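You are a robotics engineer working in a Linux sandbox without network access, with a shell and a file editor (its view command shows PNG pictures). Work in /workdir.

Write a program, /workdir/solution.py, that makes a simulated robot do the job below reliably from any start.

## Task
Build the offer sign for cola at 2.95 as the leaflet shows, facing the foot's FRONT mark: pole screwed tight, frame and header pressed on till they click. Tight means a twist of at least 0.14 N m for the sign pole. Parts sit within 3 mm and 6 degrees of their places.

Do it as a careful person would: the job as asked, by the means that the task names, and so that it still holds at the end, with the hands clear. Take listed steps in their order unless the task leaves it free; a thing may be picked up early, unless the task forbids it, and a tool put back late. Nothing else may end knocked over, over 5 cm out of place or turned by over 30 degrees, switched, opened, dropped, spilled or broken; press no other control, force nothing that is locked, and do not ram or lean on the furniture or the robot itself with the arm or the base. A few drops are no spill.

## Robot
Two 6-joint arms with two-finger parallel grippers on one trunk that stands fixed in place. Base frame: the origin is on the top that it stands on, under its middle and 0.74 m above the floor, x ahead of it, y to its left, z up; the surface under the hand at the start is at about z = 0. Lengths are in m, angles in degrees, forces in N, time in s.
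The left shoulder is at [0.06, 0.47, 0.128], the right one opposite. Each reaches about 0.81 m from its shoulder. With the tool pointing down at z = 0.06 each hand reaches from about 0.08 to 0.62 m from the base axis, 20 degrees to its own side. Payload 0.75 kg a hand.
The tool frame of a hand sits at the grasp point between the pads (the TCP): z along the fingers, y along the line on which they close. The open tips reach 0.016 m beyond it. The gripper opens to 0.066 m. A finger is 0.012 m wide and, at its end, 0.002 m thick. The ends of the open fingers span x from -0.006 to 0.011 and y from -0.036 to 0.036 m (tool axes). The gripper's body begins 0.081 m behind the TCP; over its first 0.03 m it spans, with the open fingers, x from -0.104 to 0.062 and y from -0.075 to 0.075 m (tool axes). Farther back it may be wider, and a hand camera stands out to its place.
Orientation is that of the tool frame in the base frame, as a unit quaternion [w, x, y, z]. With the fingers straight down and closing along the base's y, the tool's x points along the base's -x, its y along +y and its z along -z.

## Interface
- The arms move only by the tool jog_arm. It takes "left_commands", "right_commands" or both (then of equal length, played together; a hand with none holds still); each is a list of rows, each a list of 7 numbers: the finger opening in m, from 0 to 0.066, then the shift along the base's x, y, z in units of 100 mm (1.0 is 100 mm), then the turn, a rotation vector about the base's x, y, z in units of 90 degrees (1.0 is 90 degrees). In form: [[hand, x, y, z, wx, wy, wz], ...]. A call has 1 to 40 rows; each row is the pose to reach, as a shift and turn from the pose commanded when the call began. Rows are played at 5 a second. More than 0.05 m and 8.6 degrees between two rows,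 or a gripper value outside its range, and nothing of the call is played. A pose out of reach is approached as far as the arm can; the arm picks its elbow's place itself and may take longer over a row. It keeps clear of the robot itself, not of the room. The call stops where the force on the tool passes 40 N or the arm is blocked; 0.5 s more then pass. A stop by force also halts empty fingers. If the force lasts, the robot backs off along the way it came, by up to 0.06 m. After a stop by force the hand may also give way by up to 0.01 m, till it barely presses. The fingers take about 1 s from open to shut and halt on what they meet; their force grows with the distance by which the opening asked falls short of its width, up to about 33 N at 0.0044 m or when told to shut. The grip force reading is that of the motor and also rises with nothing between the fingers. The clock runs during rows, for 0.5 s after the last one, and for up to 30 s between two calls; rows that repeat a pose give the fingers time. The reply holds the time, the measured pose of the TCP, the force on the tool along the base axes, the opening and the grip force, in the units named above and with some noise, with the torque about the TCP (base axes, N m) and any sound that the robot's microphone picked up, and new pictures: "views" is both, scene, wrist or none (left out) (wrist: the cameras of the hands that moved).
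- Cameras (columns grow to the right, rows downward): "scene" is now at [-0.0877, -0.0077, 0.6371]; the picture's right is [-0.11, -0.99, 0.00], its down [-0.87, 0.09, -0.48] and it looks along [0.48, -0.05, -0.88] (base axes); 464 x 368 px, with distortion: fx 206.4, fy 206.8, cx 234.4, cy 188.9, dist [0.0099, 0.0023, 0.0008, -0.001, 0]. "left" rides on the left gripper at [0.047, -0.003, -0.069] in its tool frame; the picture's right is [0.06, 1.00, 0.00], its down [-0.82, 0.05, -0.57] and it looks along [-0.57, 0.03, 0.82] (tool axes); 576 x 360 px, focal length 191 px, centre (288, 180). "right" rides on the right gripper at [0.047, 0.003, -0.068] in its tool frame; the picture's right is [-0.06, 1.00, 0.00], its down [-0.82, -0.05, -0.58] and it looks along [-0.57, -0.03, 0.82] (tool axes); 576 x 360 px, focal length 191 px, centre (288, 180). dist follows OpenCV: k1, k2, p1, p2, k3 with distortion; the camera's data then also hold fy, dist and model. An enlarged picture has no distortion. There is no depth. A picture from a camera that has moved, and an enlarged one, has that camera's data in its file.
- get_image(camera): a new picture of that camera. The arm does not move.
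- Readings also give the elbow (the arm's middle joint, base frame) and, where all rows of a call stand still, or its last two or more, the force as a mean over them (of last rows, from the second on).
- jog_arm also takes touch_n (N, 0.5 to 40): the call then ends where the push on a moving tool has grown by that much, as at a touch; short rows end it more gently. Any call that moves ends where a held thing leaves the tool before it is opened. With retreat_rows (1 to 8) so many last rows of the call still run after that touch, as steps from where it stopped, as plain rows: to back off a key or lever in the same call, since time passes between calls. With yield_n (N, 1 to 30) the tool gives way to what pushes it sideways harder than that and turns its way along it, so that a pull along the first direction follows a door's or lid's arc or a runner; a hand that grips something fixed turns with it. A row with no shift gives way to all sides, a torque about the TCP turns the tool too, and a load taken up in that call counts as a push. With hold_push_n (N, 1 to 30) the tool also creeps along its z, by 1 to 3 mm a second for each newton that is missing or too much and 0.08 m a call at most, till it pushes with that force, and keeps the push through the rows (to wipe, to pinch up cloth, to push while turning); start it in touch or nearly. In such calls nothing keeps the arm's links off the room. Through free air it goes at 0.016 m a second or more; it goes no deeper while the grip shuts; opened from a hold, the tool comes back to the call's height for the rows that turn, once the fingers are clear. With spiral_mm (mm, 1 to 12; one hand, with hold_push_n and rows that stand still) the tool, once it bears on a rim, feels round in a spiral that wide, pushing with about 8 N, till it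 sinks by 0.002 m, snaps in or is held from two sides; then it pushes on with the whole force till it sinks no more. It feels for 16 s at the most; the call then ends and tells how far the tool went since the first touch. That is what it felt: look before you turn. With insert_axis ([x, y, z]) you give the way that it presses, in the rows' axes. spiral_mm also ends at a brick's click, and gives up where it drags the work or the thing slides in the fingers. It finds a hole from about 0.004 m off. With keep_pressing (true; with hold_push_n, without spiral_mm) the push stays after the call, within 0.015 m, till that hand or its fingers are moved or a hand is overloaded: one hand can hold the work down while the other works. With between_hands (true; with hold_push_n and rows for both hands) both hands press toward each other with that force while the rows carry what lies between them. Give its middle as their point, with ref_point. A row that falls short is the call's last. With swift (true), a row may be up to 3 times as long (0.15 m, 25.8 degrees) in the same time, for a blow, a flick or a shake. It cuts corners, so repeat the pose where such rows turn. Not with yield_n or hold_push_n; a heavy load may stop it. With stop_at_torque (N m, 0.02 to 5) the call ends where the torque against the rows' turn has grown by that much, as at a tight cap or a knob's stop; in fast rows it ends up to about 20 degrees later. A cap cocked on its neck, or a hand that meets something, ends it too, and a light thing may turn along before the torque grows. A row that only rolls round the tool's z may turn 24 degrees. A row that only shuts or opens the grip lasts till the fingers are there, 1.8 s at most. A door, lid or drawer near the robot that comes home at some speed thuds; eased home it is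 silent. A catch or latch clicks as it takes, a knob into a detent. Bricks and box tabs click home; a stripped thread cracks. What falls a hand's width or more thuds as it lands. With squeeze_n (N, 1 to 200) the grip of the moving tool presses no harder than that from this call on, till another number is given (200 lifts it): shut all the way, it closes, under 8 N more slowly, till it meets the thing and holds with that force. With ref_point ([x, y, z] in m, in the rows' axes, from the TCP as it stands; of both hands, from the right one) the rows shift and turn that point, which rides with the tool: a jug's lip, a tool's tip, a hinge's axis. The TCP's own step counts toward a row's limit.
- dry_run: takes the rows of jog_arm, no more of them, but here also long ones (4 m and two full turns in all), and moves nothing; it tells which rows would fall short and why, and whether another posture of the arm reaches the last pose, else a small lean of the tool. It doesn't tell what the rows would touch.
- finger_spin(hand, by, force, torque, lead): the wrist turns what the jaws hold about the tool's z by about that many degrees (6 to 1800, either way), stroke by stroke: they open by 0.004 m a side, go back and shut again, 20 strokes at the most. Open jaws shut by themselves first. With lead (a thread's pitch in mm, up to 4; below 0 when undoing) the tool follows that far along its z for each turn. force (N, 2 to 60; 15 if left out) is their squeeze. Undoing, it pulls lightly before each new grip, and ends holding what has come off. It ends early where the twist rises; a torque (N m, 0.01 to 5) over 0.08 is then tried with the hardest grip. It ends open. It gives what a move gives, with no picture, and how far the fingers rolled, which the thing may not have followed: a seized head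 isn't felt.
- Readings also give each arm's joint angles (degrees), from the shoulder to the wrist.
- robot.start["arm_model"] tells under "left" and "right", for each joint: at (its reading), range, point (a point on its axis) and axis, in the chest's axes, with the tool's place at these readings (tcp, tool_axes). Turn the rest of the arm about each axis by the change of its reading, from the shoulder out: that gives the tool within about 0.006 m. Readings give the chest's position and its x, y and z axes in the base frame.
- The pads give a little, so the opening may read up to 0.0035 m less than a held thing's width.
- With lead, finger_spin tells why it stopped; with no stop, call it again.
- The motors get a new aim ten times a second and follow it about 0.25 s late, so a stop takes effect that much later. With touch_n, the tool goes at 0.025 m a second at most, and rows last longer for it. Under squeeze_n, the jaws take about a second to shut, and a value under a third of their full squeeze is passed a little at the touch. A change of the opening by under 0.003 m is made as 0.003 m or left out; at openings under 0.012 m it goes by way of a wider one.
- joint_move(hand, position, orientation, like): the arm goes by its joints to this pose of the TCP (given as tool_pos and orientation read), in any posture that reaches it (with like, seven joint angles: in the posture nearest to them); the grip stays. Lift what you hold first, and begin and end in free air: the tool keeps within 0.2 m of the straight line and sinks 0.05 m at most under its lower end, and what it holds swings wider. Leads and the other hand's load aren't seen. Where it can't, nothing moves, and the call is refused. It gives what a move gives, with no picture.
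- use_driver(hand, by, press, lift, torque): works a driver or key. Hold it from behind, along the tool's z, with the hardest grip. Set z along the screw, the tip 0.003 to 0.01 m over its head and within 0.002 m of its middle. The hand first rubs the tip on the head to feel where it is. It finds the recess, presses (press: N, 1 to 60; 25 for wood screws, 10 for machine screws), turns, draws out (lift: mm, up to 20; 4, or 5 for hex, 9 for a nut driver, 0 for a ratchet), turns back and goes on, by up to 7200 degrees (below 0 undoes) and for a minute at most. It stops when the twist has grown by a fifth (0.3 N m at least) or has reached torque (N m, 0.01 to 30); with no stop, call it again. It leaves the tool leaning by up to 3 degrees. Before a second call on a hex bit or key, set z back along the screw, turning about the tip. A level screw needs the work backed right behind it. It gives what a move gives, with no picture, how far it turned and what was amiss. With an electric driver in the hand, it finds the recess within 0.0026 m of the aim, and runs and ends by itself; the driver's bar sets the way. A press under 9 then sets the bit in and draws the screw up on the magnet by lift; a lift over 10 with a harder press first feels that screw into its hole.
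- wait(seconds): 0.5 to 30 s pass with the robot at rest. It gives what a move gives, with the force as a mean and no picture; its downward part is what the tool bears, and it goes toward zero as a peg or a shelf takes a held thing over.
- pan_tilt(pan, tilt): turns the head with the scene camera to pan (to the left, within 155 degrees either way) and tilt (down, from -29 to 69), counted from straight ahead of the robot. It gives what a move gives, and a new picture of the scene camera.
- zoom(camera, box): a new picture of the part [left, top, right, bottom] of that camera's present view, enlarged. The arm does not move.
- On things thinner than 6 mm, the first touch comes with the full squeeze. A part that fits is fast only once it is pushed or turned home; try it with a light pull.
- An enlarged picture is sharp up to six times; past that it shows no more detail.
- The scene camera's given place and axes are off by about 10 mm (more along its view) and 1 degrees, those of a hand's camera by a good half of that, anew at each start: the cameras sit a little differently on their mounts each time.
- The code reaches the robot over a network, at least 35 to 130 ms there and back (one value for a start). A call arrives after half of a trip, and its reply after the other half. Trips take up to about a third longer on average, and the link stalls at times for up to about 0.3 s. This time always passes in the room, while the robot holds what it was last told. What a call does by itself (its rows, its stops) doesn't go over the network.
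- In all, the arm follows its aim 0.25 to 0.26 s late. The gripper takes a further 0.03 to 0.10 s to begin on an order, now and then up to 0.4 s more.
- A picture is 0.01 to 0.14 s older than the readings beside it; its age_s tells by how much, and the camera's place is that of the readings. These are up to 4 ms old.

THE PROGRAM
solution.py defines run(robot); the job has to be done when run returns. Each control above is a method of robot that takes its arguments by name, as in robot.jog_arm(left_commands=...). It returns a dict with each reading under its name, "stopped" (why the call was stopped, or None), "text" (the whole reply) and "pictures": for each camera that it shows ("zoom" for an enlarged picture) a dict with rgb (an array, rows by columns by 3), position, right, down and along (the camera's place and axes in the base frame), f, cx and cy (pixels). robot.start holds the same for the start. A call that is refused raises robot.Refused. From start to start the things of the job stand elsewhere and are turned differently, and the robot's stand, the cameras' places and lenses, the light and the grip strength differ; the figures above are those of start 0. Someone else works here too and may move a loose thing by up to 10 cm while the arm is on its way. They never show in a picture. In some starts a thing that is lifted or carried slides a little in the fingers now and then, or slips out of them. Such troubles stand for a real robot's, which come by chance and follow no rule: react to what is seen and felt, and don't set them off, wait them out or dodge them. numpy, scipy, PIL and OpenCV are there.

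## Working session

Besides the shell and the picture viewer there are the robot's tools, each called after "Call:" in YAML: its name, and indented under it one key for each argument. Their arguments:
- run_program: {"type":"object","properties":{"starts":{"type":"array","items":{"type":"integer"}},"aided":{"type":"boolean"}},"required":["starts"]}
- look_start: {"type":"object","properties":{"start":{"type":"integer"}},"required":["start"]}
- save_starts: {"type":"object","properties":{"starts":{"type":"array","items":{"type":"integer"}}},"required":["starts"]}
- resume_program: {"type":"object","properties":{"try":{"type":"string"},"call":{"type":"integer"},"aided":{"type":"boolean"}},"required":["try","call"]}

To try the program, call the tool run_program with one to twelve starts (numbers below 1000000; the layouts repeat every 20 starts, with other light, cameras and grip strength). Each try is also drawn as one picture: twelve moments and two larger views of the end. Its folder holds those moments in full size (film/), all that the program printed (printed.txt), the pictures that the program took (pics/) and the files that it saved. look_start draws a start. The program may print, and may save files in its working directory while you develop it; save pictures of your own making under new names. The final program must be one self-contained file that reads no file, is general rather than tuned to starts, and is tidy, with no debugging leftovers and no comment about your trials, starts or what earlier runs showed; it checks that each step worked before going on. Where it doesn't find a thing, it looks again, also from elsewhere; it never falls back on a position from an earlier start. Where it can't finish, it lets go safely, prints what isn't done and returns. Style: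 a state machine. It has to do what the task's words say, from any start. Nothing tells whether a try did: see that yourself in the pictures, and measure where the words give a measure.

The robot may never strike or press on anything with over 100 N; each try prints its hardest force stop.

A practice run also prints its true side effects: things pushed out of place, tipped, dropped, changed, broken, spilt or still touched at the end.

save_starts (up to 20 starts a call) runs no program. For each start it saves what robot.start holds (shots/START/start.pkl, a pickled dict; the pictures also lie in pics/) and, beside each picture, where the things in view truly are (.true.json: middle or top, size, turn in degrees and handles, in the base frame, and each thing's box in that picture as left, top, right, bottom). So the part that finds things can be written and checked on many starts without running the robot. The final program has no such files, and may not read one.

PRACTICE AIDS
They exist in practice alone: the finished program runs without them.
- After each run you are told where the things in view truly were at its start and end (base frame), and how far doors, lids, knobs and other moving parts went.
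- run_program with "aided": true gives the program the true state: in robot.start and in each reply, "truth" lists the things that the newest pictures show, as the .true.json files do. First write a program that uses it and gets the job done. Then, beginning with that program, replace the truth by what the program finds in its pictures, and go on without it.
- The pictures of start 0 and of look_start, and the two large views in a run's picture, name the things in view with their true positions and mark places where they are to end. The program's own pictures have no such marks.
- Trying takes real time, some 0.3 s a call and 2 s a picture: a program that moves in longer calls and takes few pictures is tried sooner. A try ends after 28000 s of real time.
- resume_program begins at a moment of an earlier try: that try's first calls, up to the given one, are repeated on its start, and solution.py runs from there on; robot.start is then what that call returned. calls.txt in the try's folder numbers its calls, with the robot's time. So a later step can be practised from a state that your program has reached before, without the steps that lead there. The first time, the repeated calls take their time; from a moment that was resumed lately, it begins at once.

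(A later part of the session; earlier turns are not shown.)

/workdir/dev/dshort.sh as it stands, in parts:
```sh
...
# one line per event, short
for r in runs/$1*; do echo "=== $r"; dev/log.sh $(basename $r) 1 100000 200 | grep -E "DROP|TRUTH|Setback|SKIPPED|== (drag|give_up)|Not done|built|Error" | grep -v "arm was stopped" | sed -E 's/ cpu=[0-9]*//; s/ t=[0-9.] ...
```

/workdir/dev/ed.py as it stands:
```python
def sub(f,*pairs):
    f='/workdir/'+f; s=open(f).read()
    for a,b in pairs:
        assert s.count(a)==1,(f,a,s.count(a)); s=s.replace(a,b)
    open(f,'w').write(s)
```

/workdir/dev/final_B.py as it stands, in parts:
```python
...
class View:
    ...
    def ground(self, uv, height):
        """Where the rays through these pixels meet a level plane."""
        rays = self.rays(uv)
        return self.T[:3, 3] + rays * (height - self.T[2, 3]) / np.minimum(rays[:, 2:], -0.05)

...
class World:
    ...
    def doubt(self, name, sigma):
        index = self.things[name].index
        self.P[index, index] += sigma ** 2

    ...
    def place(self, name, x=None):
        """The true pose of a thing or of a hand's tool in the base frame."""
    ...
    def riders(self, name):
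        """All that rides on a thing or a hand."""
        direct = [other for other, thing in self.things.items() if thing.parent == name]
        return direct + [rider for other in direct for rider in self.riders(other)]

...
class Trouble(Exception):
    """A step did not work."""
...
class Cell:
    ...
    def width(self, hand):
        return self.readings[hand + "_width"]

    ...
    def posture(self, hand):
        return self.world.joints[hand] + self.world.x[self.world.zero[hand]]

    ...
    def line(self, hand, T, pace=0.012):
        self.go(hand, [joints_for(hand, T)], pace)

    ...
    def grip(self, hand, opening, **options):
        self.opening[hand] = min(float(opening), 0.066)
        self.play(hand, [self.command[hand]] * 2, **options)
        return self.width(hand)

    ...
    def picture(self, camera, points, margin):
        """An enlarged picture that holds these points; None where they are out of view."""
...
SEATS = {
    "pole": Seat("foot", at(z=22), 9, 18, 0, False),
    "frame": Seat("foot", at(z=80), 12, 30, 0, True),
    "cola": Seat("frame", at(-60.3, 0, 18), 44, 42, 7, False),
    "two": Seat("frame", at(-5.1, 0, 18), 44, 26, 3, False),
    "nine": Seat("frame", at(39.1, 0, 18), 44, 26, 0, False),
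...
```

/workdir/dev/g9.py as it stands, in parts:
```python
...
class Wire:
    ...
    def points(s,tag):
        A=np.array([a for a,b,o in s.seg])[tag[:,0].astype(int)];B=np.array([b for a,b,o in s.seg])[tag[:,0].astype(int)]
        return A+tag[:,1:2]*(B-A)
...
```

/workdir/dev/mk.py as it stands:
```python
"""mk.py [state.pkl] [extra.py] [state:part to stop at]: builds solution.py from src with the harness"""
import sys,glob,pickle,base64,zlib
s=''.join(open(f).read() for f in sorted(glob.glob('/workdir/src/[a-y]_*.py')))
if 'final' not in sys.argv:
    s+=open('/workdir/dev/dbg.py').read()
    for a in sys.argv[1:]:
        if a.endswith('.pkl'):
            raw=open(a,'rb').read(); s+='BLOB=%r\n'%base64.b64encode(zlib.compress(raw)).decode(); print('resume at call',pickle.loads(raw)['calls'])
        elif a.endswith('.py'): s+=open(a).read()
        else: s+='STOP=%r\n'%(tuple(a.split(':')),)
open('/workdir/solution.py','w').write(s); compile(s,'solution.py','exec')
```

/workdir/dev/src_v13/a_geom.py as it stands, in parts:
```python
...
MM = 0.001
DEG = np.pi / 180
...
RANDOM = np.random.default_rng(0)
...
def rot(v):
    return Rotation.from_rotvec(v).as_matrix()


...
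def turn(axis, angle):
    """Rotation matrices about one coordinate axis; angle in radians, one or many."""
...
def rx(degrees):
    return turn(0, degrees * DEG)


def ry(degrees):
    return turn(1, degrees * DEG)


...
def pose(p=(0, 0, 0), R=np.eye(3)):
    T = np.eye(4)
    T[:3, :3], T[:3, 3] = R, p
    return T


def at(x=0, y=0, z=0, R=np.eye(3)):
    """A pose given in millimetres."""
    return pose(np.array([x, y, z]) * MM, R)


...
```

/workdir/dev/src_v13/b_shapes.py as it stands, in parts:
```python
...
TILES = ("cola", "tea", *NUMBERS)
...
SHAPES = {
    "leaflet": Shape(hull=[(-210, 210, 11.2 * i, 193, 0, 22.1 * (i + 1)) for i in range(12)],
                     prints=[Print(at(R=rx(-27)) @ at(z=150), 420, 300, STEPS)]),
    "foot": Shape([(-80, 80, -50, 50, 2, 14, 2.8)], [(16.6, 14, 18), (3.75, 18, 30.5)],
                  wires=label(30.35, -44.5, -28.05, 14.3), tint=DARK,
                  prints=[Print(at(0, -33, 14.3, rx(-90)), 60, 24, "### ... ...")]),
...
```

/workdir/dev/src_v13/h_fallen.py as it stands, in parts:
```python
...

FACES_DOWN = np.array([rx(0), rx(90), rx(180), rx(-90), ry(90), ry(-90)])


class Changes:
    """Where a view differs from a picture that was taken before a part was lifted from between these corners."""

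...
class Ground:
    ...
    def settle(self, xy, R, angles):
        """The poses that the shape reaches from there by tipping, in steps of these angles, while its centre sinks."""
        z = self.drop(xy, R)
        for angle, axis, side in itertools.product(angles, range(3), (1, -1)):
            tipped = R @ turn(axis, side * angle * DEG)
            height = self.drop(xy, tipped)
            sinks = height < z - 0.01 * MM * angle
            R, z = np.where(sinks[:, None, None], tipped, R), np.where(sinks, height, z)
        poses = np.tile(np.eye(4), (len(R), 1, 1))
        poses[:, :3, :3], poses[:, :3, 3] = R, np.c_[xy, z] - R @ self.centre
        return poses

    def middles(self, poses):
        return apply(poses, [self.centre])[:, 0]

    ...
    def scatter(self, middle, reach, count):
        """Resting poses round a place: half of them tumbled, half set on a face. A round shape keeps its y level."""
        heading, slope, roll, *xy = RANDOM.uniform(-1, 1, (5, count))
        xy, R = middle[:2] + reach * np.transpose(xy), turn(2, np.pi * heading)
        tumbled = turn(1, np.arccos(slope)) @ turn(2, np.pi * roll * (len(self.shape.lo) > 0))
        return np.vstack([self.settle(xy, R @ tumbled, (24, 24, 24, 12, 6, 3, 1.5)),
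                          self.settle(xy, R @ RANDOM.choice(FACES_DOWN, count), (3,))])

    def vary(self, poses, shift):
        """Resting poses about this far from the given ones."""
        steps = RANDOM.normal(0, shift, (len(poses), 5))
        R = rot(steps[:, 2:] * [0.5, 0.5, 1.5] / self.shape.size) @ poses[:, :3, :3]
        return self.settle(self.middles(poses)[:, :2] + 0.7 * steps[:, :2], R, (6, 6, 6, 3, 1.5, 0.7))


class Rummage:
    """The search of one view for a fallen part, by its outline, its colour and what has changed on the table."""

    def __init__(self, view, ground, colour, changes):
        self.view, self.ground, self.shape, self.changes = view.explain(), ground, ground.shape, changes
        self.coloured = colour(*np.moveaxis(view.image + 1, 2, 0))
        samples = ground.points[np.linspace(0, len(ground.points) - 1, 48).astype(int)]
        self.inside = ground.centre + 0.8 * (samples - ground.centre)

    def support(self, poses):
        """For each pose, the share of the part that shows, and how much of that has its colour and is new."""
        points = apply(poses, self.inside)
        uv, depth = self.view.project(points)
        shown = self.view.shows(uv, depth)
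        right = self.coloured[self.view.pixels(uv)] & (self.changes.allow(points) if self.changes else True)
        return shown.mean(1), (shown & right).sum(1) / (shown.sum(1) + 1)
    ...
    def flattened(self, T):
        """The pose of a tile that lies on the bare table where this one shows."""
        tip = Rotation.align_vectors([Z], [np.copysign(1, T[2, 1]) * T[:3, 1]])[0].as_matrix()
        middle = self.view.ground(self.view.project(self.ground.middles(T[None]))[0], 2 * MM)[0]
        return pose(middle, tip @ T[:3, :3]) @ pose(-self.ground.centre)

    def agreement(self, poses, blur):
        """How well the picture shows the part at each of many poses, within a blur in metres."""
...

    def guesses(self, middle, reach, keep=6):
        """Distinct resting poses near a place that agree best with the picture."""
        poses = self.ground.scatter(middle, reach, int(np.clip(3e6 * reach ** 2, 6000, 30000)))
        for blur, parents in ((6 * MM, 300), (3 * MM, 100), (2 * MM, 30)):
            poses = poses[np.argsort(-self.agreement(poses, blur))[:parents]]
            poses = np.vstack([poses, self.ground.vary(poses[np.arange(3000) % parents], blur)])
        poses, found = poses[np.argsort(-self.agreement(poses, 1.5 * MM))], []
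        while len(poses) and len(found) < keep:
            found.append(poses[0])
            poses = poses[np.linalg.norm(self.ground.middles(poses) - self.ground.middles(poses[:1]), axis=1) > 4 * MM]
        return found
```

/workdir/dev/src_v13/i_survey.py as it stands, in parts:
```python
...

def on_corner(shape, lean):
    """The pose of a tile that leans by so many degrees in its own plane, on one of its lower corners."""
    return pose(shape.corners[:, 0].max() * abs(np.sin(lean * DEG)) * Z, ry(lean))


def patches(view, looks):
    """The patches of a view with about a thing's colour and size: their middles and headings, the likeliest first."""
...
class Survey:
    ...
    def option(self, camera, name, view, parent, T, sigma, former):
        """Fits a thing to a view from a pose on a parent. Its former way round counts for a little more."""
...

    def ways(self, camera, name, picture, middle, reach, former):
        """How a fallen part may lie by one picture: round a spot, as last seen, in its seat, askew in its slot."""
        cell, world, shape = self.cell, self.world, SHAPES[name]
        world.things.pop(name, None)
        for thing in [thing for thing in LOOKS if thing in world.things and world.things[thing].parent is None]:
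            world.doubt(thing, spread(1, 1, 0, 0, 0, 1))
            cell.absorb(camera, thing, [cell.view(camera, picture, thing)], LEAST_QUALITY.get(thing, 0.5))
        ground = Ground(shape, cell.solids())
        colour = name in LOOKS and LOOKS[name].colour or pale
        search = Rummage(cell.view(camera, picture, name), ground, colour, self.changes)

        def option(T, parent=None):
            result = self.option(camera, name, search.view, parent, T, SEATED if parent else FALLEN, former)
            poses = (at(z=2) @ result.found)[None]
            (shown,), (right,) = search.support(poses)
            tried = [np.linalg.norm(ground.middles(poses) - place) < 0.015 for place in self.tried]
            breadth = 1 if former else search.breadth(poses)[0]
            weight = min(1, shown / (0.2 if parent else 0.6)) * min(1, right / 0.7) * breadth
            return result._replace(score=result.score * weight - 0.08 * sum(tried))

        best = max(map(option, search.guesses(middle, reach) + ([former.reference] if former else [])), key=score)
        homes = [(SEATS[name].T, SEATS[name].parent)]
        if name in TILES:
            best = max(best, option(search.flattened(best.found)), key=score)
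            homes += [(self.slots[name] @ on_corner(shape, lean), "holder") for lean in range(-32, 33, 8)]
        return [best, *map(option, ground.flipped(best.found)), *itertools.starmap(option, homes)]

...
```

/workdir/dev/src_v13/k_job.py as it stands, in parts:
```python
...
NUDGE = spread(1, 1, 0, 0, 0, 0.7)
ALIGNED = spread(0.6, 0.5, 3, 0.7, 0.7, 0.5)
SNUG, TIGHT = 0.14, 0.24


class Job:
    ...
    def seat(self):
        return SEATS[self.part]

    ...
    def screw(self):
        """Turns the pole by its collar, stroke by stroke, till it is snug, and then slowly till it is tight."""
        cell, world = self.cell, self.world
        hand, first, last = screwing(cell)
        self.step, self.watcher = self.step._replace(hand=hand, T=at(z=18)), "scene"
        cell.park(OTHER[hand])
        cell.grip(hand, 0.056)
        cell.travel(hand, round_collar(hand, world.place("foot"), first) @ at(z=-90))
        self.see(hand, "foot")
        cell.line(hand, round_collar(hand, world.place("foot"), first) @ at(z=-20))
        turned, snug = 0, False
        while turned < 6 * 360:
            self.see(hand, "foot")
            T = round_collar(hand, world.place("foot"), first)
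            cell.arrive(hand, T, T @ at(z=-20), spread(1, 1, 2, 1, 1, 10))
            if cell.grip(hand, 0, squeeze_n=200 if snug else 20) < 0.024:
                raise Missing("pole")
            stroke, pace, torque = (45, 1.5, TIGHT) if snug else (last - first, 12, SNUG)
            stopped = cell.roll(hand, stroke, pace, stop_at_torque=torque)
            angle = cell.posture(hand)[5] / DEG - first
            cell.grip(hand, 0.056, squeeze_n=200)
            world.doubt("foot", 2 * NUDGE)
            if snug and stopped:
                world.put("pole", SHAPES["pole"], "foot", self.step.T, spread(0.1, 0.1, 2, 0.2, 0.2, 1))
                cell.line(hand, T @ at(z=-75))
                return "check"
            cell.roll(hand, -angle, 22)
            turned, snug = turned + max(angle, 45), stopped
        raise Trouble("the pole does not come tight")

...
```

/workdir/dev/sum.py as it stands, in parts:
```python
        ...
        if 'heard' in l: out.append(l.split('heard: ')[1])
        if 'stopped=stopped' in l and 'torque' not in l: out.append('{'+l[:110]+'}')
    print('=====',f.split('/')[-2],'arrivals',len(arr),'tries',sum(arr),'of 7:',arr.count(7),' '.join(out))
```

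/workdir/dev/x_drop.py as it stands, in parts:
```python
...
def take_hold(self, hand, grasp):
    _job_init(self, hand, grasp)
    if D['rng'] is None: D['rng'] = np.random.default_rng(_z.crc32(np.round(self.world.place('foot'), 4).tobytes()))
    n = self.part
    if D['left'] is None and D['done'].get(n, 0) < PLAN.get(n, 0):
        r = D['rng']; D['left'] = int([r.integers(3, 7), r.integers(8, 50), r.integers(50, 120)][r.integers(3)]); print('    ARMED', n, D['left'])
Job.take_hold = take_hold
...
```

View /workdir/pics/m.png

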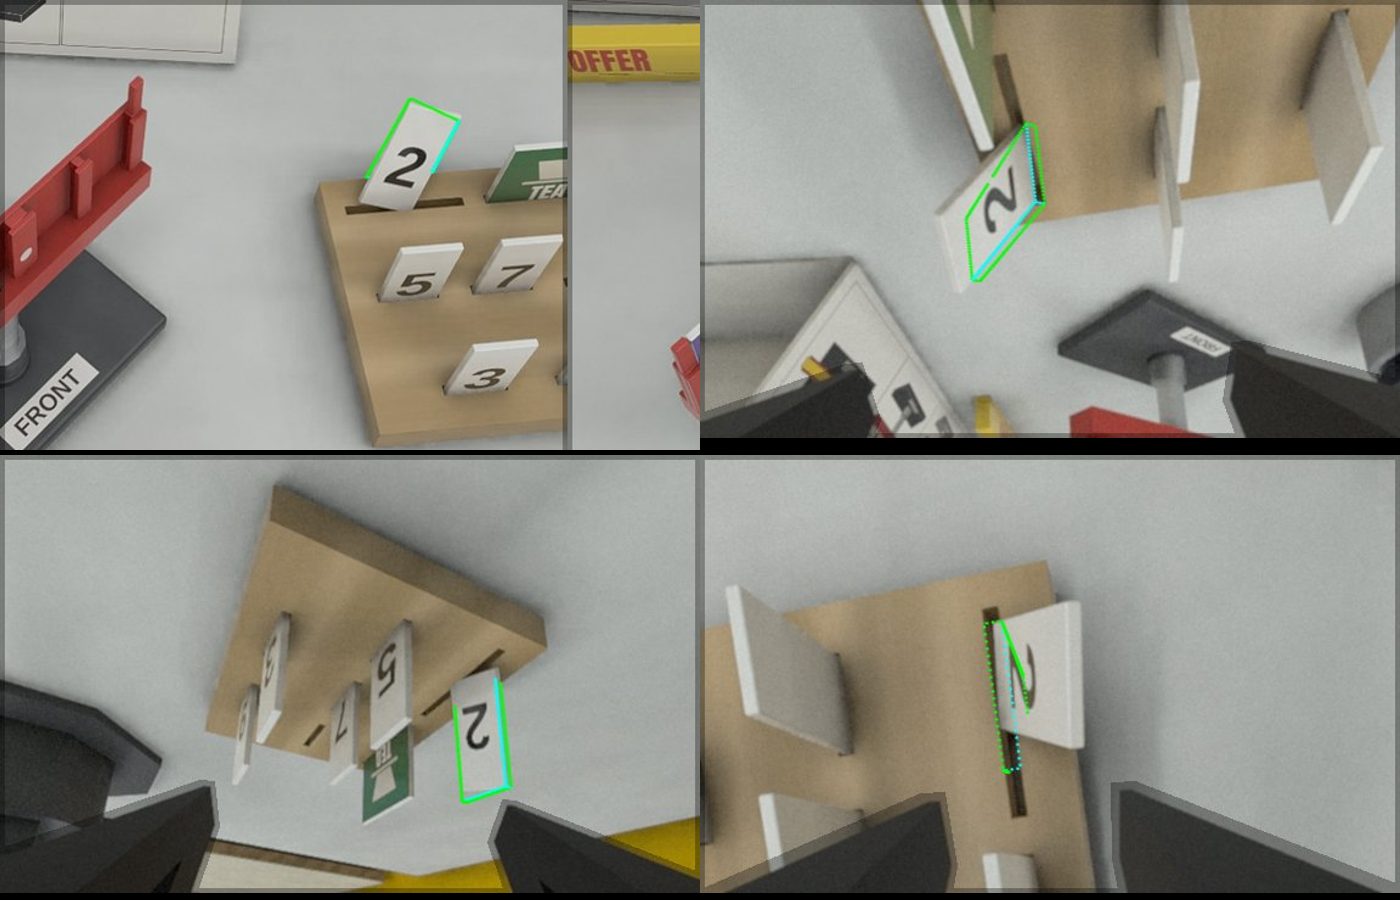

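```bash
cd /workdir && python3 - <<'E'
exec(open('dev/ed.py').read())
sub('src/i_survey.py',('''def on_corner(shape, lean):
    """The pose of a tile that leans by so many degrees in its own plane, on one of its lower corners."""
    return pose(shape.corners[:, 0].max() * abs(np.sin(lean * DEG)) * Z, ry(lean))


''',''),
('''            best = max(best, option(search.flattened(best.found)), key=score)
            homes += [(self.slots[name] @ on_corner(shape, lean), "holder") for lean in range(-32, 33, 8)]
''','''            slots = [slot for slot in self.free_slots() if np.linalg.norm((slot.T[:3, 3] - middle)[:2]) < reach + 0.05]
            best = max([best, *map(option, [search.flattened(best.found), *search.caught(slots)])], key=score)
            homes.append((self.slots[name], "holder"))
'''),
('''    def ways(self, camera, name, picture, middle, reach, former):
        """How a fallen part may lie by one picture: round a spot, as last seen, in its seat, askew in its slot."""
''','''    def free_slots(self):
        """The places for tiles, in the holder and in the frame, that are empty."""
        world = self.world
        homes = [(tile, "holder", T, 12) for tile, T in self.slots.items()]
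        homes += [(tile, "frame", seat.T, seat.entry) for tile, seat in SEATS.items() if tile in TILES]
        return [Slot(world.place(parent) @ T, SHAPES[tile].corners[:, 0].max(), depth * MM)
                for tile, parent, T, depth in homes if tile not in world.riders(parent)]

    def ways(self, camera, name, picture, middle, reach, former):
        """How a fallen part may lie by one picture: round a spot, as last seen, caught in a slot, or in its place."""
'''))
sub('src/h_fallen.py',('''FACES_DOWN = np.array([rx(0), rx(90), rx(180), rx(-90), ry(90), ry(-90)])
''','''FACES_DOWN = np.array([rx(0), rx(90), rx(180), rx(-90), ry(90), ry(-90)])

# A place for a tile: the pose of one that sits in it, half its width, and its depth.
Slot = namedtuple("Slot", "T half depth")
'''),
('''        poses = np.tile(np.eye(4), (len(R), 1, 1))
        poses[:, :3, :3], poses[:, :3, 3] = R, np.c_[xy, z] - R @ self.centre
        return poses

''','''        return self.poses(np.c_[xy, z], R)

    def poses(self, middles, R):
        poses = np.tile(np.eye(4), (len(R), 1, 1))
        poses[:, :3, :3], poses[:, :3, 3] = R, middles - R @ self.centre
        return poses

'''),
('''        return self.settle(self.middles(poses)[:, :2] + 0.7 * steps[:, :2], R, (6, 6, 6, 3, 1.5, 0.7))
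''','''        return self.settle(self.middles(poses)[:, :2] + 0.7 * steps[:, :2], R, (6, 6, 6, 3, 1.5, 0.7))

    def askew(self, slot, count):
        """Poses of a tile that is caught in a slot by an edge or a corner. The deeper it is, the less it leans."""
        half, (along, yaw, lean, tilt, height) = self.points[:, 0].max(), RANDOM.uniform(-1, 1, (5, count))
        height, play = np.abs(height), max(slot.half - half, 0) + 5 * MM
        tilted = turn(1, 0.7 * tilt)
        R = turn(2, 0.25 * yaw * height) @ turn(0, lean * height) @ tilted
        lowest = np.c_[half * np.sign(tilt), 0 * tilt, 0 * tilt]
        corner = np.c_[play * along + lowest[:, 0] * tilted[:, 0, 0], 0 * along, slot.depth * height]
        return slot.T @ self.poses(corner + np.einsum("nij,nj->ni", R, self.centre - lowest), R)

    def jiggle(self, poses, shift):
        """Poses about this far from the given ones, whether they rest or not."""
        steps = RANDOM.normal(0, shift, (len(poses), 6))
        R = rot(steps[:, 3:] / self.shape.size) @ poses[:, :3, :3]
        return self.poses(self.middles(poses) + 0.3 * steps[:, :3], R)
'''),
('''    def guesses(self, middle, reach, keep=6):
        """Distinct resting poses near a place that agree best with the picture."""
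        poses = self.ground.scatter(middle, reach, int(np.clip(3e6 * reach ** 2, 6000, 30000)))
        for blur, parents in ((6 * MM, 300), (3 * MM, 100), (2 * MM, 30)):
            poses = poses[np.argsort(-self.agreement(poses, blur))[:parents]]
            poses = np.vstack([poses, self.ground.vary(poses[np.arange(3000) % parents], blur)])
''','''    def guesses(self, middle, reach):
        """The likeliest resting poses near a place."""
        count = int(np.clip(3e6 * reach ** 2, 6000, 30000))
        return self.breed(self.ground.scatter(middle, reach, count), self.ground.vary, 6)

    def caught(self, slots):
        """The likeliest poses of a tile that is caught in one of these slots."""
        poses = [self.ground.askew(slot, 6000) for slot in slots]
        return self.breed(np.vstack(poses), self.ground.jiggle, 2) if slots else []

    def breed(self, poses, vary, keep):
        """Selects and varies poses, ever more finely, and gives the distinct ones that agree best with the picture."""
        for blur, parents in ((6 * MM, 300), (3 * MM, 100), (2 * MM, 30)):
            poses = poses[np.argsort(-self.agreement(poses, blur))[:parents]]
            poses = np.vstack([poses, vary(poses[np.arange(3000) % parents], blur)])
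'''))
sub('src/k_job.py',('''            if cell.grip(hand, 0, squeeze_n=200 if snug else 20) < 0.024:
''','''            if cell.grip(hand, 0, squeeze_n=200 if snug else 20) < COLLAR:
'''),
('''            angle = cell.posture(hand)[5] / DEG - first
            cell.grip(hand, 0.056, squeeze_n=200)
            world.doubt("foot", 2 * NUDGE)
            if snug and stopped:
''','''            angle, slid_off = cell.posture(hand)[5] / DEG - first, cell.width(hand) < COLLAR
            cell.grip(hand, 0.056, squeeze_n=200)
            world.doubt("foot", (10 if slid_off else 2) * NUDGE)
            if slid_off:
                cell.line(hand, world.place(hand) @ at(z=-75))
                raise Trouble("the fingers have slid off the collar")
            if snug and stopped:
'''),
('''SNUG, TIGHT = 0.14, 0.24
''','''SNUG, TIGHT = 0.14, 0.24  # N m
COLLAR = 0.024  # the least opening that the fingers show on the pole's collar
'''))
E
awk 'length>120' src/*.py; grep -n "^def turn" -A8 src/a_geom.py; grep -n '"holder"' -A4 src/b_shapes.py | head -12; python3 dev/mk.py runs/059_start229/state_427_survey_two.pkl choose:nine
```

```text
45:def turn(axis, angle):
46-    """Rotation matrices about one coordinate axis; angle in radians, one or many."""
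47-    c, s = np.cos(angle), np.sin(angle)
48-    i, j = (axis + 1) % 3, (axis + 2) % 3
49-    R = np.zeros(np.shape(angle) + (3, 3))
50-    R[..., axis, axis] = 1
51-    R[..., i, i], R[..., j, j], R[..., j, i], R[..., i, j] = c, c, s, -s
52-    return R
53-
213:    "holder": Shape([(-85, 85, -75, 75, 0, 22, 0)], tint=(0.7, 0.1, -0.8)),
214-    "frame": Shape([(-102, 102, -12, 12, 0, 18, 0), (-102, 102, 2.5, 6, 18, 62, 0.8), *[(*p, 0.8) for p in POSTS],
215-                    *[(a, b, -2.4, 2.5, 18, 62, 0.8) for a, b in WEBS],
216-                    *[(max(a - 2.7, -102), min(b + 2.7, 102), -5.6, -2.4, 18, 62, 0.8) for a, b in WEBS]],
217-                   tint=(1, -1.25, 0.25), hull=[(-102, 102, -12, 12, 0, 18), (-102, 102, -6, 6, 18, 62), *POSTS],
resume at call 427
```

Call:
resume_program:
  try: "059_start229"
  call: 427
  aided: false

```text
start 229: the program ran to its end; ended at 987 s after 125 calls; force stops 0; side effects: none; picture: runs/060_start229/film.png
truly, at the start (base frame, m): sign foot middle [0.197, 0.038, 0.016], turned -38.0 degrees; cola tile middle [0.292, -0.175, 0.043], turned -82.0 degrees; number two tile middle [0.25, -0.273, 0.043], turned -82.0 degrees; number nine tile middle [0.193, -0.259, 0.043], turned -82.0 degrees; number five tile middle [0.236, -0.17, 0.043], turned -82.0 degrees; sign pole middle [0.115, 0.242, 0.013], turned 101.0 degrees; price frame middle [0.313, 0.302, 0.042], turned -92.0 degrees; sign header middle [0.362, 0.243, 0.019], turned -87.0 degrees; leaflet middle [0.499, 0.119, 0.133], turned -92.0 degrees; number seven tile middle [0.243, -0.222, 0.043], turned -82.0 degrees; tea tile middle [0.303, -0.254, 0.043], turned -82.0 degrees; number three tile middle [0.184, -0.2,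 0.043], turned -82.0 degrees; tile holder middle [0.243, -0.222, 0.011], turned -82.0 degrees
truly, at the end (base frame, m): sign foot middle [0.193, 0.047, 0.016], turned -42.0 degrees; cola tile middle [0.148, 0.086, 0.131], turned -41.0 degrees; number two tile middle [0.19, 0.049, 0.131], turned -41.0 degrees; number nine tile middle [0.188, -0.261, 0.043], turned -83.0 degrees; number five tile middle [0.232, -0.172, 0.043], turned -83.0 degrees; sign pole middle [0.193, 0.047, 0.055], turned 143.0 degrees; price frame middle [0.193, 0.047, 0.123], turned -41.0 degrees; sign header middle [0.362, 0.243, 0.019], turned -87.0 degrees; leaflet middle [0.499, 0.119, 0.133], turned -92.0 degrees; number three tile middle [0.18, -0.201, 0.043], turned -83.0 degrees; number seven tile middle [0.238, -0.224, 0.043], turned -83.0 degrees; tile holder middle [0.238, -0.224, 0.011], turned -83.0 degrees; tea tile middle [0.298, -0.257, 0.043], turned -83.0 degrees
Not done: nine, five, header.
```

```bash
cd /workdir; grep "examined\|Setback\|^== \|reads\|shut" runs/060_start229/log.txt | cut -c1-170 | head -14; python3 dev/mk.py runs/052_start112/state_539_survey_five.pkl mount:five
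```

```text
== survey two #427 t=778.9 cpu=1 
    #434 examined two by scene: best 0.84 flipped 0.74 elsewhere 0.00 on None mid [ 307.  -171.7   52.7] z [ 0.5 -0.3  0.9] y [ 0.9  0.2 -0.4] cpu 10
== pick two #434 t=778.9 cpu=11 right pad [ 0.  0. 60.] z [-0.5  0.  -0.9] x [-0.9  0.   0.5] open 24
    #437 examined two by right: best 0.74 flipped 0.66 elsewhere 0.00 on None mid [ 304.9 -171.9   51.5] z [ 0.4 -0.3  0.9] y [ 0.9  0.1 -0.4] cpu 16
    #438 right reads two: False turned [0. 0. 0.]
    #446 right shut on 2.7 force 33.2
== hand_over two #449 t=811.9 cpu=17 left pad [ 9.  0. 14.] z [-1.  0.  0.] x [0. 0. 1.] open 24
    #457 left reads two: True turned [0. 0. 0.]
    #471 left shut on 2.7 force 32.9
== hand_over two #475 t=859.0 cpu=20 right pad [ 0.  0. 60.] z [-0.5  0.  -0.9] x [-0.9  0.   0.5] open 24
    #502 right shut on 2.7 force 32.8
== mount two #507 t=916.5 cpu=22 right pad [-2.5 -0.  60. ] z [-0.5 -0.  -0.9] x [-0.9 -0.   0.5] open 24
== press two #541 t=975.1 cpu=28 
== check two #546 t=984.2 cpu=28 
resume at call 539
```

Call:
resume_program:
  try: "052_start112"
  call: 539
  aided: false

```text
start 112: the program ran to its end; ended at 1090 s after 78 calls; force stops 0; side effects: offer five is still touched; picture: runs/061_start112/film.png
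truly, at the start (base frame, m): sign foot middle [0.181, -0.011, 0.016], turned -36.0 degrees; cola tile middle [0.183, -0.216, 0.043], turned -101.0 degrees; number two tile middle [0.112, -0.296, 0.043], turned -101.0 degrees; number nine tile middle [0.062, -0.265, 0.043], turned -101.0 degrees; number five tile middle [0.131, -0.194, 0.043], turned -101.0 degrees; sign pole middle [0.035, 0.12, 0.013], turned 129.0 degrees; price frame middle [0.241, 0.212, 0.008], turned 102.0 degrees; sign header middle [0.339, 0.235, 0.019], turned -92.0 degrees; leaflet middle [0.496, -0.012, 0.133], turned -97.0 degrees; tea tile middle [0.168, -0.294, 0.043], turned -101.0 degrees; number seven tile middle [0.121, -0.245, 0.043], turned -101.0 degrees; tile holder middle [0.121, -0.245, 0.011], turned -101.0 degrees; number three tile middle [0.073, -0.206, 0.043], turned -101.0 degrees
truly, at the end (base frame, m): sign foot middle [0.181, -0.011, 0.016], turned -36.0 degrees; cola tile middle [0.133, 0.024, 0.131], turned -36.0 degrees; number two tile middle [0.177, -0.008, 0.131], turned -36.0 degrees; number nine tile middle [0.214, -0.033, 0.131], turned -36.0 degrees; number five tile middle [0.23, 0.041, 0.223], turned 70.0 degrees; sign pole middle [0.181, -0.011, 0.055], turned 21.0 degrees; price frame middle [0.181, -0.011, 0.123], turned -36.0 degrees; sign header middle [0.339, 0.235, 0.019], turned -92.0 degrees; leaflet middle [0.496, -0.012, 0.133], turned -97.0 degrees; number three tile middle [0.07, -0.211, 0.043], turned -100.0 degrees; number seven tile middle [0.119, -0.25, 0.043], turned -100.0 degrees; tile holder middle [0.119, -0.25, 0.011], turned -100.0 degrees; tea tile middle [0.166, -0.3, 0.043], turned -100.0 degrees
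Not done: five, header.
```

```bash
cd /workdir; grep "examined\|Setback\|^== " runs/061_start112/log.txt | cut -c1-150 | head -5; cp -r src dev/src_v14; sed -e 's/^PLAN = .*/PLAN = dict(cola=1, two=1, nine=1, five=1)/' -e 's/\[r.integers(3, 7), r.integers(8, 50), r.integers(50, 120)\]/[r.integers(4, 9), r.integers(9, 20), r.integers(20, 110)]/' dev/x_drop.py > dev/x_drop2.py && python3 dev/mk.py dev/x_drop2.py
```

```text
== survey five #539 t=942.3 cpu=1 
    #545 examined five by scene: best 0.87 flipped 0.70 elsewhere 0.00 on None mid [ 127.1 -210.2   51.1] z [-0.1 -0.4  0.9] y [ 1.  -0.2  0. ] cpu 7
== pick five #545 t=942.3 cpu=8 right pad [ 0.  0. 60.] z [ 0.  0. -1.] x [1. 0. 0.] open 24
    #548 examined five by right: best 0.77 flipped 0.68 elsewhere 0.46 on None mid [ 129.3 -215.9   50.9] z [-0.1 -0.4  0.9] y [ 1.  -0.2  0. ] cpu 13
== hand_over five #562 t=978.3 cpu=14 left pad [ 9.  0. 14.] z [-1.  0.  0.] x [0. 0. 1.] open 24
```

Call:
run_program:
  starts: [229,223,227]
  aided: false

```text
start 229: the program ran to its end; ended at 3867 s after 1749 calls; force stops 16, the hardest at 53 N; side effects: none; picture: runs/062_start229/film.png
truly, at the start (base frame, m): sign foot middle [0.197, 0.038, 0.016], turned -38.0 degrees; cola tile middle [0.292, -0.175, 0.043], turned -82.0 degrees; number two tile middle [0.25, -0.273, 0.043], turned -82.0 degrees; number nine tile middle [0.193, -0.259, 0.043], turned -82.0 degrees; number five tile middle [0.236, -0.17, 0.043], turned -82.0 degrees; sign pole middle [0.115, 0.242, 0.013], turned 101.0 degrees; price frame middle [0.313, 0.302, 0.042], turned -92.0 degrees; sign header middle [0.362, 0.243, 0.019], turned -87.0 degrees; leaflet middle [0.499, 0.119, 0.133], turned -92.0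 degrees; number seven tile middle [0.243, -0.222, 0.043], turned -82.0 degrees; tea tile middle [0.303, -0.254, 0.043], turned -82.0 degrees; number three tile middle [0.184, -0.2, 0.043], turned -82.0 degrees; tile holder middle [0.243, -0.222, 0.011], turned -82.0 degrees
truly, at the end (base frame, m): sign foot middle [0.194, 0.047, 0.016], turned -41.0 degrees; cola tile middle [0.169, 0.22, 0.002], turned -9.0 degrees; number two tile middle [0.191, 0.05, 0.131], turned -40.0 degrees; number nine tile middle [0.225, 0.022, 0.131], turned -40.0 degrees; number five tile middle [0.253, -0.003, 0.131], turned -40.0 degrees; sign pole middle [0.194, 0.047, 0.055], turned 134.0 degrees; price frame middle [0.194, 0.047, 0.123], turned -40.0 degrees; sign header middle [0.194, 0.047, 0.176], turned -40.0 degrees; tea tile middle [0.294, -0.26, 0.043], turned -83.0 degrees; number seven tile middle [0.235, -0.227, 0.043], turned -83.0 degrees; tile holder middle [0.235, -0.227, 0.011], turned -83.0 degrees; number three tile middle [0.176, -0.204, 0.043], turned -83.0 degrees; leaflet middle [0.499, 0.119, 0.133], turned -92.0 degrees
    #264 DROP cola from [236.2 -89.3 147.4]
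Setback in mount: the right arm was stopped.
Setback in pick: the left arm fell short.
Setback in drag: the cola is not where it was.
Setback in survey: no camera shows the cola.
Setback in survey: no camera shows the cola.
Setback in pick: the cola is not where it was.
Setback in pick: the cola is not where it was.
Setback in pick: the cola is not where it was.
Setback in pick: the cola is not where it was.
SKIPPED cola
    #1185 DROP two from [ 252.9 -273.    76.2]
Setback in pick: the right arm was stopped.
    #1286 DROP nine from [ 238.7 -116.2  215.5]
Setback in mount: the right arm was stopped.
Setback in drag: the right arm fell short.
Setback in drag: the right arm fell short.
    #1522 DROP five from [248.1   0.4 227.9]
Setback in mount: the right arm was stopped.
The sign is built.

start 223: the program ran to its end; ended at 1723 s after 925 calls; force stops 0; side effects: none; picture: runs/062_start223/film.png
truly, at the start (base frame, m): sign foot middle [0.263, -0.104, 0.016], turned -92.0 degrees; cola tile middle [0.373, -0.271, 0.043], turned -66.0 degrees; number two tile middle [0.359, -0.377, 0.043], turned -66.0 degrees; number nine tile middle [0.3, -0.379, 0.043], turned -66.0 degrees; number five tile middle [0.318, -0.282, 0.043], turned -66.0 degrees; sign pole middle [0.118, -0.047, 0.013], turned 48.0 degrees; price frame middle [0.275, 0.15, 0.042], turned -90.0 degrees; sign header middle [0.407, 0.133, 0.008], turned -100.0 degrees; number seven tile middle [0.338, -0.33, 0.043], turned -66.0 degrees; number three tile middle [0.276, -0.324, 0.043], turned -66.0 degrees; tea tile middle [0.405, -0.344, 0.043], turned -66.0 degrees; tile holder middle [0.338, -0.33, 0.011], turned -66.0 degrees; leaflet middle [0.595, -0.153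, 0.133], turned -90.0 degrees
truly, at the end (base frame, m): sign foot middle [0.263, -0.104, 0.016], turned -92.0 degrees; cola tile middle [0.265, -0.044, 0.131], turned -92.0 degrees; number two tile middle [0.263, -0.099, 0.131], turned -92.0 degrees; number nine tile middle [0.262, -0.143, 0.131], turned -92.0 degrees; number five tile middle [0.382, -0.245, 0.018], turned -67.0 degrees; sign pole middle [0.263, -0.104, 0.055], turned 152.0 degrees; price frame middle [0.263, -0.104, 0.123], turned -92.0 degrees; sign header middle [0.263, -0.104, 0.176], turned -92.0 degrees; number seven tile middle [0.33, -0.333, 0.043], turned -66.0 degrees; tea tile middle [0.397, -0.347, 0.043], turned -66.0 degrees; number three tile middle [0.265, -0.329, 0.043], turned -66.0 degrees; tile holder middle [0.327, -0.334, 0.011], turned -66.0 degrees; leaflet middle [0.595, -0.153, 0.133], turned -90.0 degrees
f.seat.parent) @ self.step.T, self.step.hand
              ~~~~~~~~~~~~~~~~~~~~~~~~~~~~~~~~~~~^~~~~~~~~~~~~
ValueError: matmul: Input operand 1 does not have enough dimensions (has 0, gufunc core with signature (n?,k),(k,m?)->(n?,m?) requires 1)

Setback in check: matmul: Input operand 1 does not have enough dimensions (has 0, gufunc core with signature (n?,k),(k,m?)->(n?,m?) requires 1).
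Error Traceback (most recent call last):
  File "solution.py", line 2522, in g
    try: return f(self)
                ~^^^^^^
  File "solution.py", line 2149, in check
    self.post_watcher()
    ~~~~~~~~~~~~~~~~~^^
  File "solution.py", line 2307, in post_watcher
    T, hand = self.world.place(self.seat.parent) @ self.step.T, self.step.hand
              ~~~~~~~~~~~~~~~~~~~~~~~~~~~~~~~~~~~^~~~~~~~~~~~~
ValueError: matmul: Input operand 1 does not have enough dimensions (has 0, gufunc core with signature (n?,k),(k,m?)->(n?,m?) requires 1)

Setback in check: matmul: Input operand 1 does not have enough dimensions (has 0, gufunc core with signature (n?,k),(k,m?)->(n?,m?) requires 1).
Error Traceback (most recent call last):
  File "solution.py", line 2522, in g
    try: return f(self)
                ~^^^^^^
  File "solution.py", line 2149, in check
    self.post_watcher()
    ~~~~~~~~~~~~~~~~~^^
  File "solution.py", line 2307, in post_watcher
    T, hand = self.world.place(self.seat.parent) @ self.step.T, self.step.hand
              ~~~~~~~~~~~~~~~~~~~~~~~~~~~~~~~~~~~^~~~~~~~~~~~~
ValueError: matmul: Input operand 1 does not have enough dimensions (has 0, gufunc core with signature (n?,k),(k,m?)->(n?,m?) requires 1)

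Setback in check: matmul: Input operand 1 does not have enough dimensions (has 0, gufunc core with signature (n?,k),(k,m?)->(n?,m?) requires 1).
Error Traceback (most recent call last):
  File "solution.py", line 2522, in g
    try: return f(self)
                ~^^^^^^
  File "solution.py", line 2149, in check
    self.post_watcher()
    ~~~~~~~~~~~~~~~~~^^
  File "solution.py", line 2307, in post_watcher
    T, hand = self.world.place(self.seat.parent) @ self.step.T, self.step.hand
              ~~~~~~~~~~~~~~~~~~~~~~~~~~~~~~~~~~~^~~~~~~~~~~~~
ValueError: matmul: Input operand 1 does not have enough dimensions (has 0, gufunc core with signature (n?,k),(k,m?)->(n?,m?) requires 1)

Setback in check: matmul: Input operand 1 does not have enough dimensions (has 0, gufunc core with signature (n?,k),(k,m?)->(n?,m?) requires 1).
SKIPPED five
The sign is built.

start 227: the program ran to its end; ended at 3365 s after 1612 calls; force stops 6, the hardest at 50 N; side effects: none; picture: runs/062_start227/film.png
truly, at the start (base frame, m): sign foot middle [0.322, -0.061, 0.016], turned 36.0 degrees; cola tile middle [0.459, -0.259, 0.043], turned -110.0 degrees; number two tile middle [0.375, -0.326, 0.043], turned -110.0 degrees; number nine tile middle [0.331, -0.286, 0.043], turned -110.0 degrees; number five tile middle [0.412, -0.228, 0.043], turned -110.0 degrees; sign pole middle [0.203, 0.084, 0.013], turned -136.0 degrees; price frame middle [0.325, 0.2, 0.042], turned -90.0 degrees; sign header middle [0.418, 0.182, 0.008], turned -67.0 degrees; number three tile middle [0.352, -0.23, 0.043], turned -110.0 degrees; number seven tile middle [0.393, -0.277, 0.043], turned -110.0 degrees; tea tile middle [0.431, -0.334, 0.043], turned -110.0 degrees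; tile holder middle [0.393, -0.277, 0.011], turned -110.0 degrees; leaflet middle [0.654, -0.041, 0.133], turned -91.0 degrees
truly, at the end (base frame, m): sign foot middle [0.316, -0.072, 0.016], turned 34.0 degrees; cola tile middle [0.267, -0.106, 0.131], turned 34.0 degrees; number two tile middle [0.312, -0.075, 0.131], turned 34.0 degrees; number nine tile middle [0.348, -0.05, 0.131], turned 34.0 degrees; number five tile middle [0.38, -0.029, 0.131], turned 34.0 degrees; sign pole middle [0.316, -0.072, 0.055], turned 140.0 degrees; price frame middle [0.316, -0.072, 0.123], turned 34.0 degrees; sign header middle [0.316, -0.072, 0.176], turned 34.0 degrees; tea tile middle [0.431, -0.333, 0.043], turned -109.0 degrees; number seven tile middle [0.393, -0.277, 0.043], turned -109.0 degrees; tile holder middle [0.393, -0.277, 0.011], turned -109.0 degrees; number three tile middle [0.351, -0.231, 0.043], turned -109.0 degrees
Setback in mount: the right arm has lost its load.
    #336 DROP cola from [ 269.9 -101.4  211.7]
Setback in mount: the right arm was stopped.
    #850 DROP two from [304.6 -73.1 234.9]
Setback in mount: the right arm was stopped.
    #984 DROP nine from [ 354.6 -144.   181.8]
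Setback in mount: the right arm was stopped.
Setback in hand_over: the nine is not where it was.
Setback in hand_over: the left arm fell short.
    #1313 DROP five from [ 408.1 -213.7  131.6]
Setback in mount: the right arm was stopped.
Setback in hand_over: the five is not where it was.
The sign is built.
```

```bash
cd /workdir; python3 dev/mk.py final; echo 223; sed -n '/DROP five/,$p' runs/062_start223/log.txt | grep "DROP\|examined\|^== \|changes" | cut -c1-165 | head -14; echo 229; sed -n '/DROP cola/,/SKIPPED/p' runs/062_start229/log.txt | grep "DROP\|^== \(pick\|drag\)\|Setback\|force on the\|shut" | sed 's/ (the readings.*//; s/stopped=stopped //; s/the force on the tool passed its limit/F/; s/ cpu=[0-9]*//' | cut -c1-130 | head -60
```

```text
223
    #785 DROP five from [ 265.6 -175.9  225.3]
== recover five #787 t=1470.9 cpu=291 
== survey five #792 t=1483.8 cpu=292 
    #793 changes at [ 334.5 -300.4  137.2]
    #798 examined five by scene: best 0.96 flipped 0.84 elsewhere 0.14 on None mid [ 271.8 -184.6  166.3] z [ 0.  -0.3  1. ] y [ 1. -0. -0.] cpu 298
== pick five #798 t=1483.8 cpu=299 right pad [ 0.  0. 60.] z [ 0.  0. -1.] x [-1.  0.  0.] open 24
    #801 examined five by right: best 0.49 flipped 0.00 elsewhere 0.46 on frame mid [ 265.5 -185.1  131.8] z [-0.  -0.1  1. ] y [ 1. -0.  0.] cpu 303
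== recover five #801 t=1495.8 cpu=303 
== survey five #803 t=1505.2 cpu=303 
    #804 changes at [ 449.  -374.    25.9] [ 317.4 -297.4  120. ]
    #807 examined five by right: best 0.13 flipped 0.13 elsewhere 0.01 on None mid [ 297.5 -165.7   28.6] z [ 0.1 -0.7 -0.7] y [ 0.1 -0.7  0.7] cpu 309
    #811 examined five by left: best 0.68 flipped 0.67 elsewhere 0.18 on None mid [ 261.6 -205.1  166. ] z [ 0.1  0.6 -0.8] y [ 1.  -0.   0.1] cpu 314
== pick five #812 t=1537.4 cpu=318 right pad [0. 0. 6.] z [0. 0. 1.] x [1. 0. 0.] open 24
    #815 examined five by right: best 0.64 flipped 0.57 elsewhere 0.37 on None mid [ 268.3 -179.8  167.5] z [-0.   0.3 -1. ] y [ 1. -0. -0.] cpu 322
229
    #264 DROP cola from [236.2 -89.3 147.4]
Setback in mount: the right arm was stopped.
== pick cola #277 t=497.2 left pad [ 0.  -4.5 33. ] z [-0.5  0.9  0. ] x [-0.9 -0.5  0. ] open 66
Setback in pick: the left arm fell short.
== drag cola #295 t=570.6 right pad [-12.3 -12.2  33.4] z [-0.3  0.9 -0.4] x [-0.6 -0.5 -0.6] open 30
Setback in drag: the cola is not where it was.
Setback in survey: no camera shows the cola.
Setback in survey: no camera shows the cola.
== drag cola #453 t=1300.6 left pad [  9.3 -11.7  30.8] z [0.2 1.  0. ] x [-0.8  0.2 -0.6] open 30
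    #458 left shut on 0.0 force 26.0
== drag cola #476 t=1348.6 left pad [ -4.6 -11.6  34.2] z [-0.1  1.  -0.2] x [0.7 0.2 0.7] open 30
    #481 left shut on 0.0 force 25.5
== drag cola #500 t=1398.3 left pad [ -4.5 -13.1  33. ] z [-0.   0.9 -0.5] x [ 0.3 -0.5 -0.8] open 30
    #505 left shut on 0.0 force 26.1
    #509 jog_arm t=1432.3 in row 3 (left hand): F at 44 N
== drag cola #523 t=1443.9 left pad [ -9.3 -13.   16.3] z [-0.4  0.9 -0.3] x [0.1 0.3 0.9] open 30
    #528 left shut on 0.0 force 26.1
== drag cola #546 t=1489.5 left pad [ 10.3 -10.4  27.4] z [0.1 1.  0. ] x [-0.7  0.   0.8] open 30
    #551 left shut on 0.0 force 26.2
    #555 jog_arm t=1521.2 in row 3 (left hand): F at 42 N
== drag cola #568 t=1532.6 left pad [  2.  -10.3  22. ] z [-0.1  1.  -0. ] x [-0.4 -0.   0.9] open 30
    #573 left shut on 0.0 force 25.7
    #577 jog_arm t=1566.4 in row 4 (left hand): F at 42 N
    #578 jog_arm t=1568.5 in row 6 (left hand): F at 45 N
== drag cola #592 t=1579.7 left pad [  4.2 -10.1  25.2] z [0. 1. 0.] x [-0.4  0.   0.9] open 30
    #597 left shut on 0.0 force 26.3
== drag cola #617 t=1627.4 left pad [-10.9 -10.   14.6] z [0. 1. 0.] x [-0.8  0.  -0.6] open 30
    #622 left shut on 0.0 force 25.9
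    #627 jog_arm t=1663.9 in row 5 (left hand): F at 43 N
    #628 jog_arm t=1665.9 in row 7 (left hand): F at 53 N
== drag cola #643 t=1676.5 left pad [-17.1 -13.   14.6] z [-0.3  0.9 -0.3] x [0.4 0.5 0.8] open 30
    #648 left shut on 0.0 force 26.4
== drag cola #667 t=1723.7 left pad [ -2.3 -12.1  36. ] z [0.1 1.  0.3] x [ 0.7 -0.3  0.7] open 30
    #672 left shut on 0.0 force 26.0
== drag cola #691 t=1773.6 left pad [-24.5 -12.9   5.6] z [-0.4  0.9 -0.3] x [0.  0.3 1. ] open 30
    #696 left shut on 0.0 force 26.1
== drag cola #714 t=1818.6 left pad [-21.1 -11.8   4.2] z [-0.3  0.9 -0.3] x [ 0.5 -0.1 -0.8] open 30
    #719 left shut on 0.0 force 25.8
    #724 jog_arm t=1851.6 in row 4 (left hand): F at 40 N
== drag cola #738 t=1862.7 left pad [ -1.1 -12.2  26.4] z [-0.1  0.9 -0.3] x [-0.9 -0.2 -0.4] open 30
    #743 left shut on 0.0 force 25.6
== drag cola #761 t=1904.2 left pad [  3.7 -11.   39.7] z [0.1 1.  0.1] x [-1.   0.1 -0.1] open 30
    #766 left shut on 0.0 force 26.0
== drag cola #788 t=1953.7 left pad [  2.3 -11.3  30.7] z [0.1 1.  0.1] x [-0.2  0.1 -1. ] open 30
    #793 left shut on 0.0 force 25.6
== drag cola #813 t=1996.7 left pad [  0.4 -10.3  28.4] z [ 0.  1. -0.] x [-0.7  0.   0.7] open 30
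    #818 left shut on 0.0 force 26.0
    #821 jog_arm t=2029.3 in row 5 (left hand): F at 44 N
== drag cola #835 t=2042.1 left pad [ -8.3 -11.3  26. ] z [-0.   1.  -0.2] x [1.  0.1 0.3] open 30
    #840 left shut on 0.0 force 26.0
== drag cola #859 t=2096.4 left pad [ -0.7 -12.5  31.9] z [-0.5  0.9  0.1] x [-0.9 -0.5  0.2] open 30
    #864 left shut on 0.0 force 25.8
== drag cola #882 t=2139.8 left pad [ -3.9 -11.5  24. ] z [-0.   1.  -0.2] x [-0.7 -0.2 -0.7] open 30
    #887 left shut on 0.0 force 25.7
== drag cola #909 t=2192.1 left pad [ -2.5 -11.7  29.4] z [-0.   1.  -0.2] x [-0.6 -0.2 -0.8] open 30
    #914 left shut on 0.0 force 25.6
    #919 jog_arm t=2232.2 in row 5 (left hand): F at 41 N
    #920 jog_arm t=2234.5 in row 7 (left hand): F at 43 N
== pick cola #935 t=2245.5 left pad [ 0.  -4.5 33. ] z [0.  1.  0.3] x [ 0.   0.3 -1. ] open 66
    #955 left shut on 0.0 force 24.0
```

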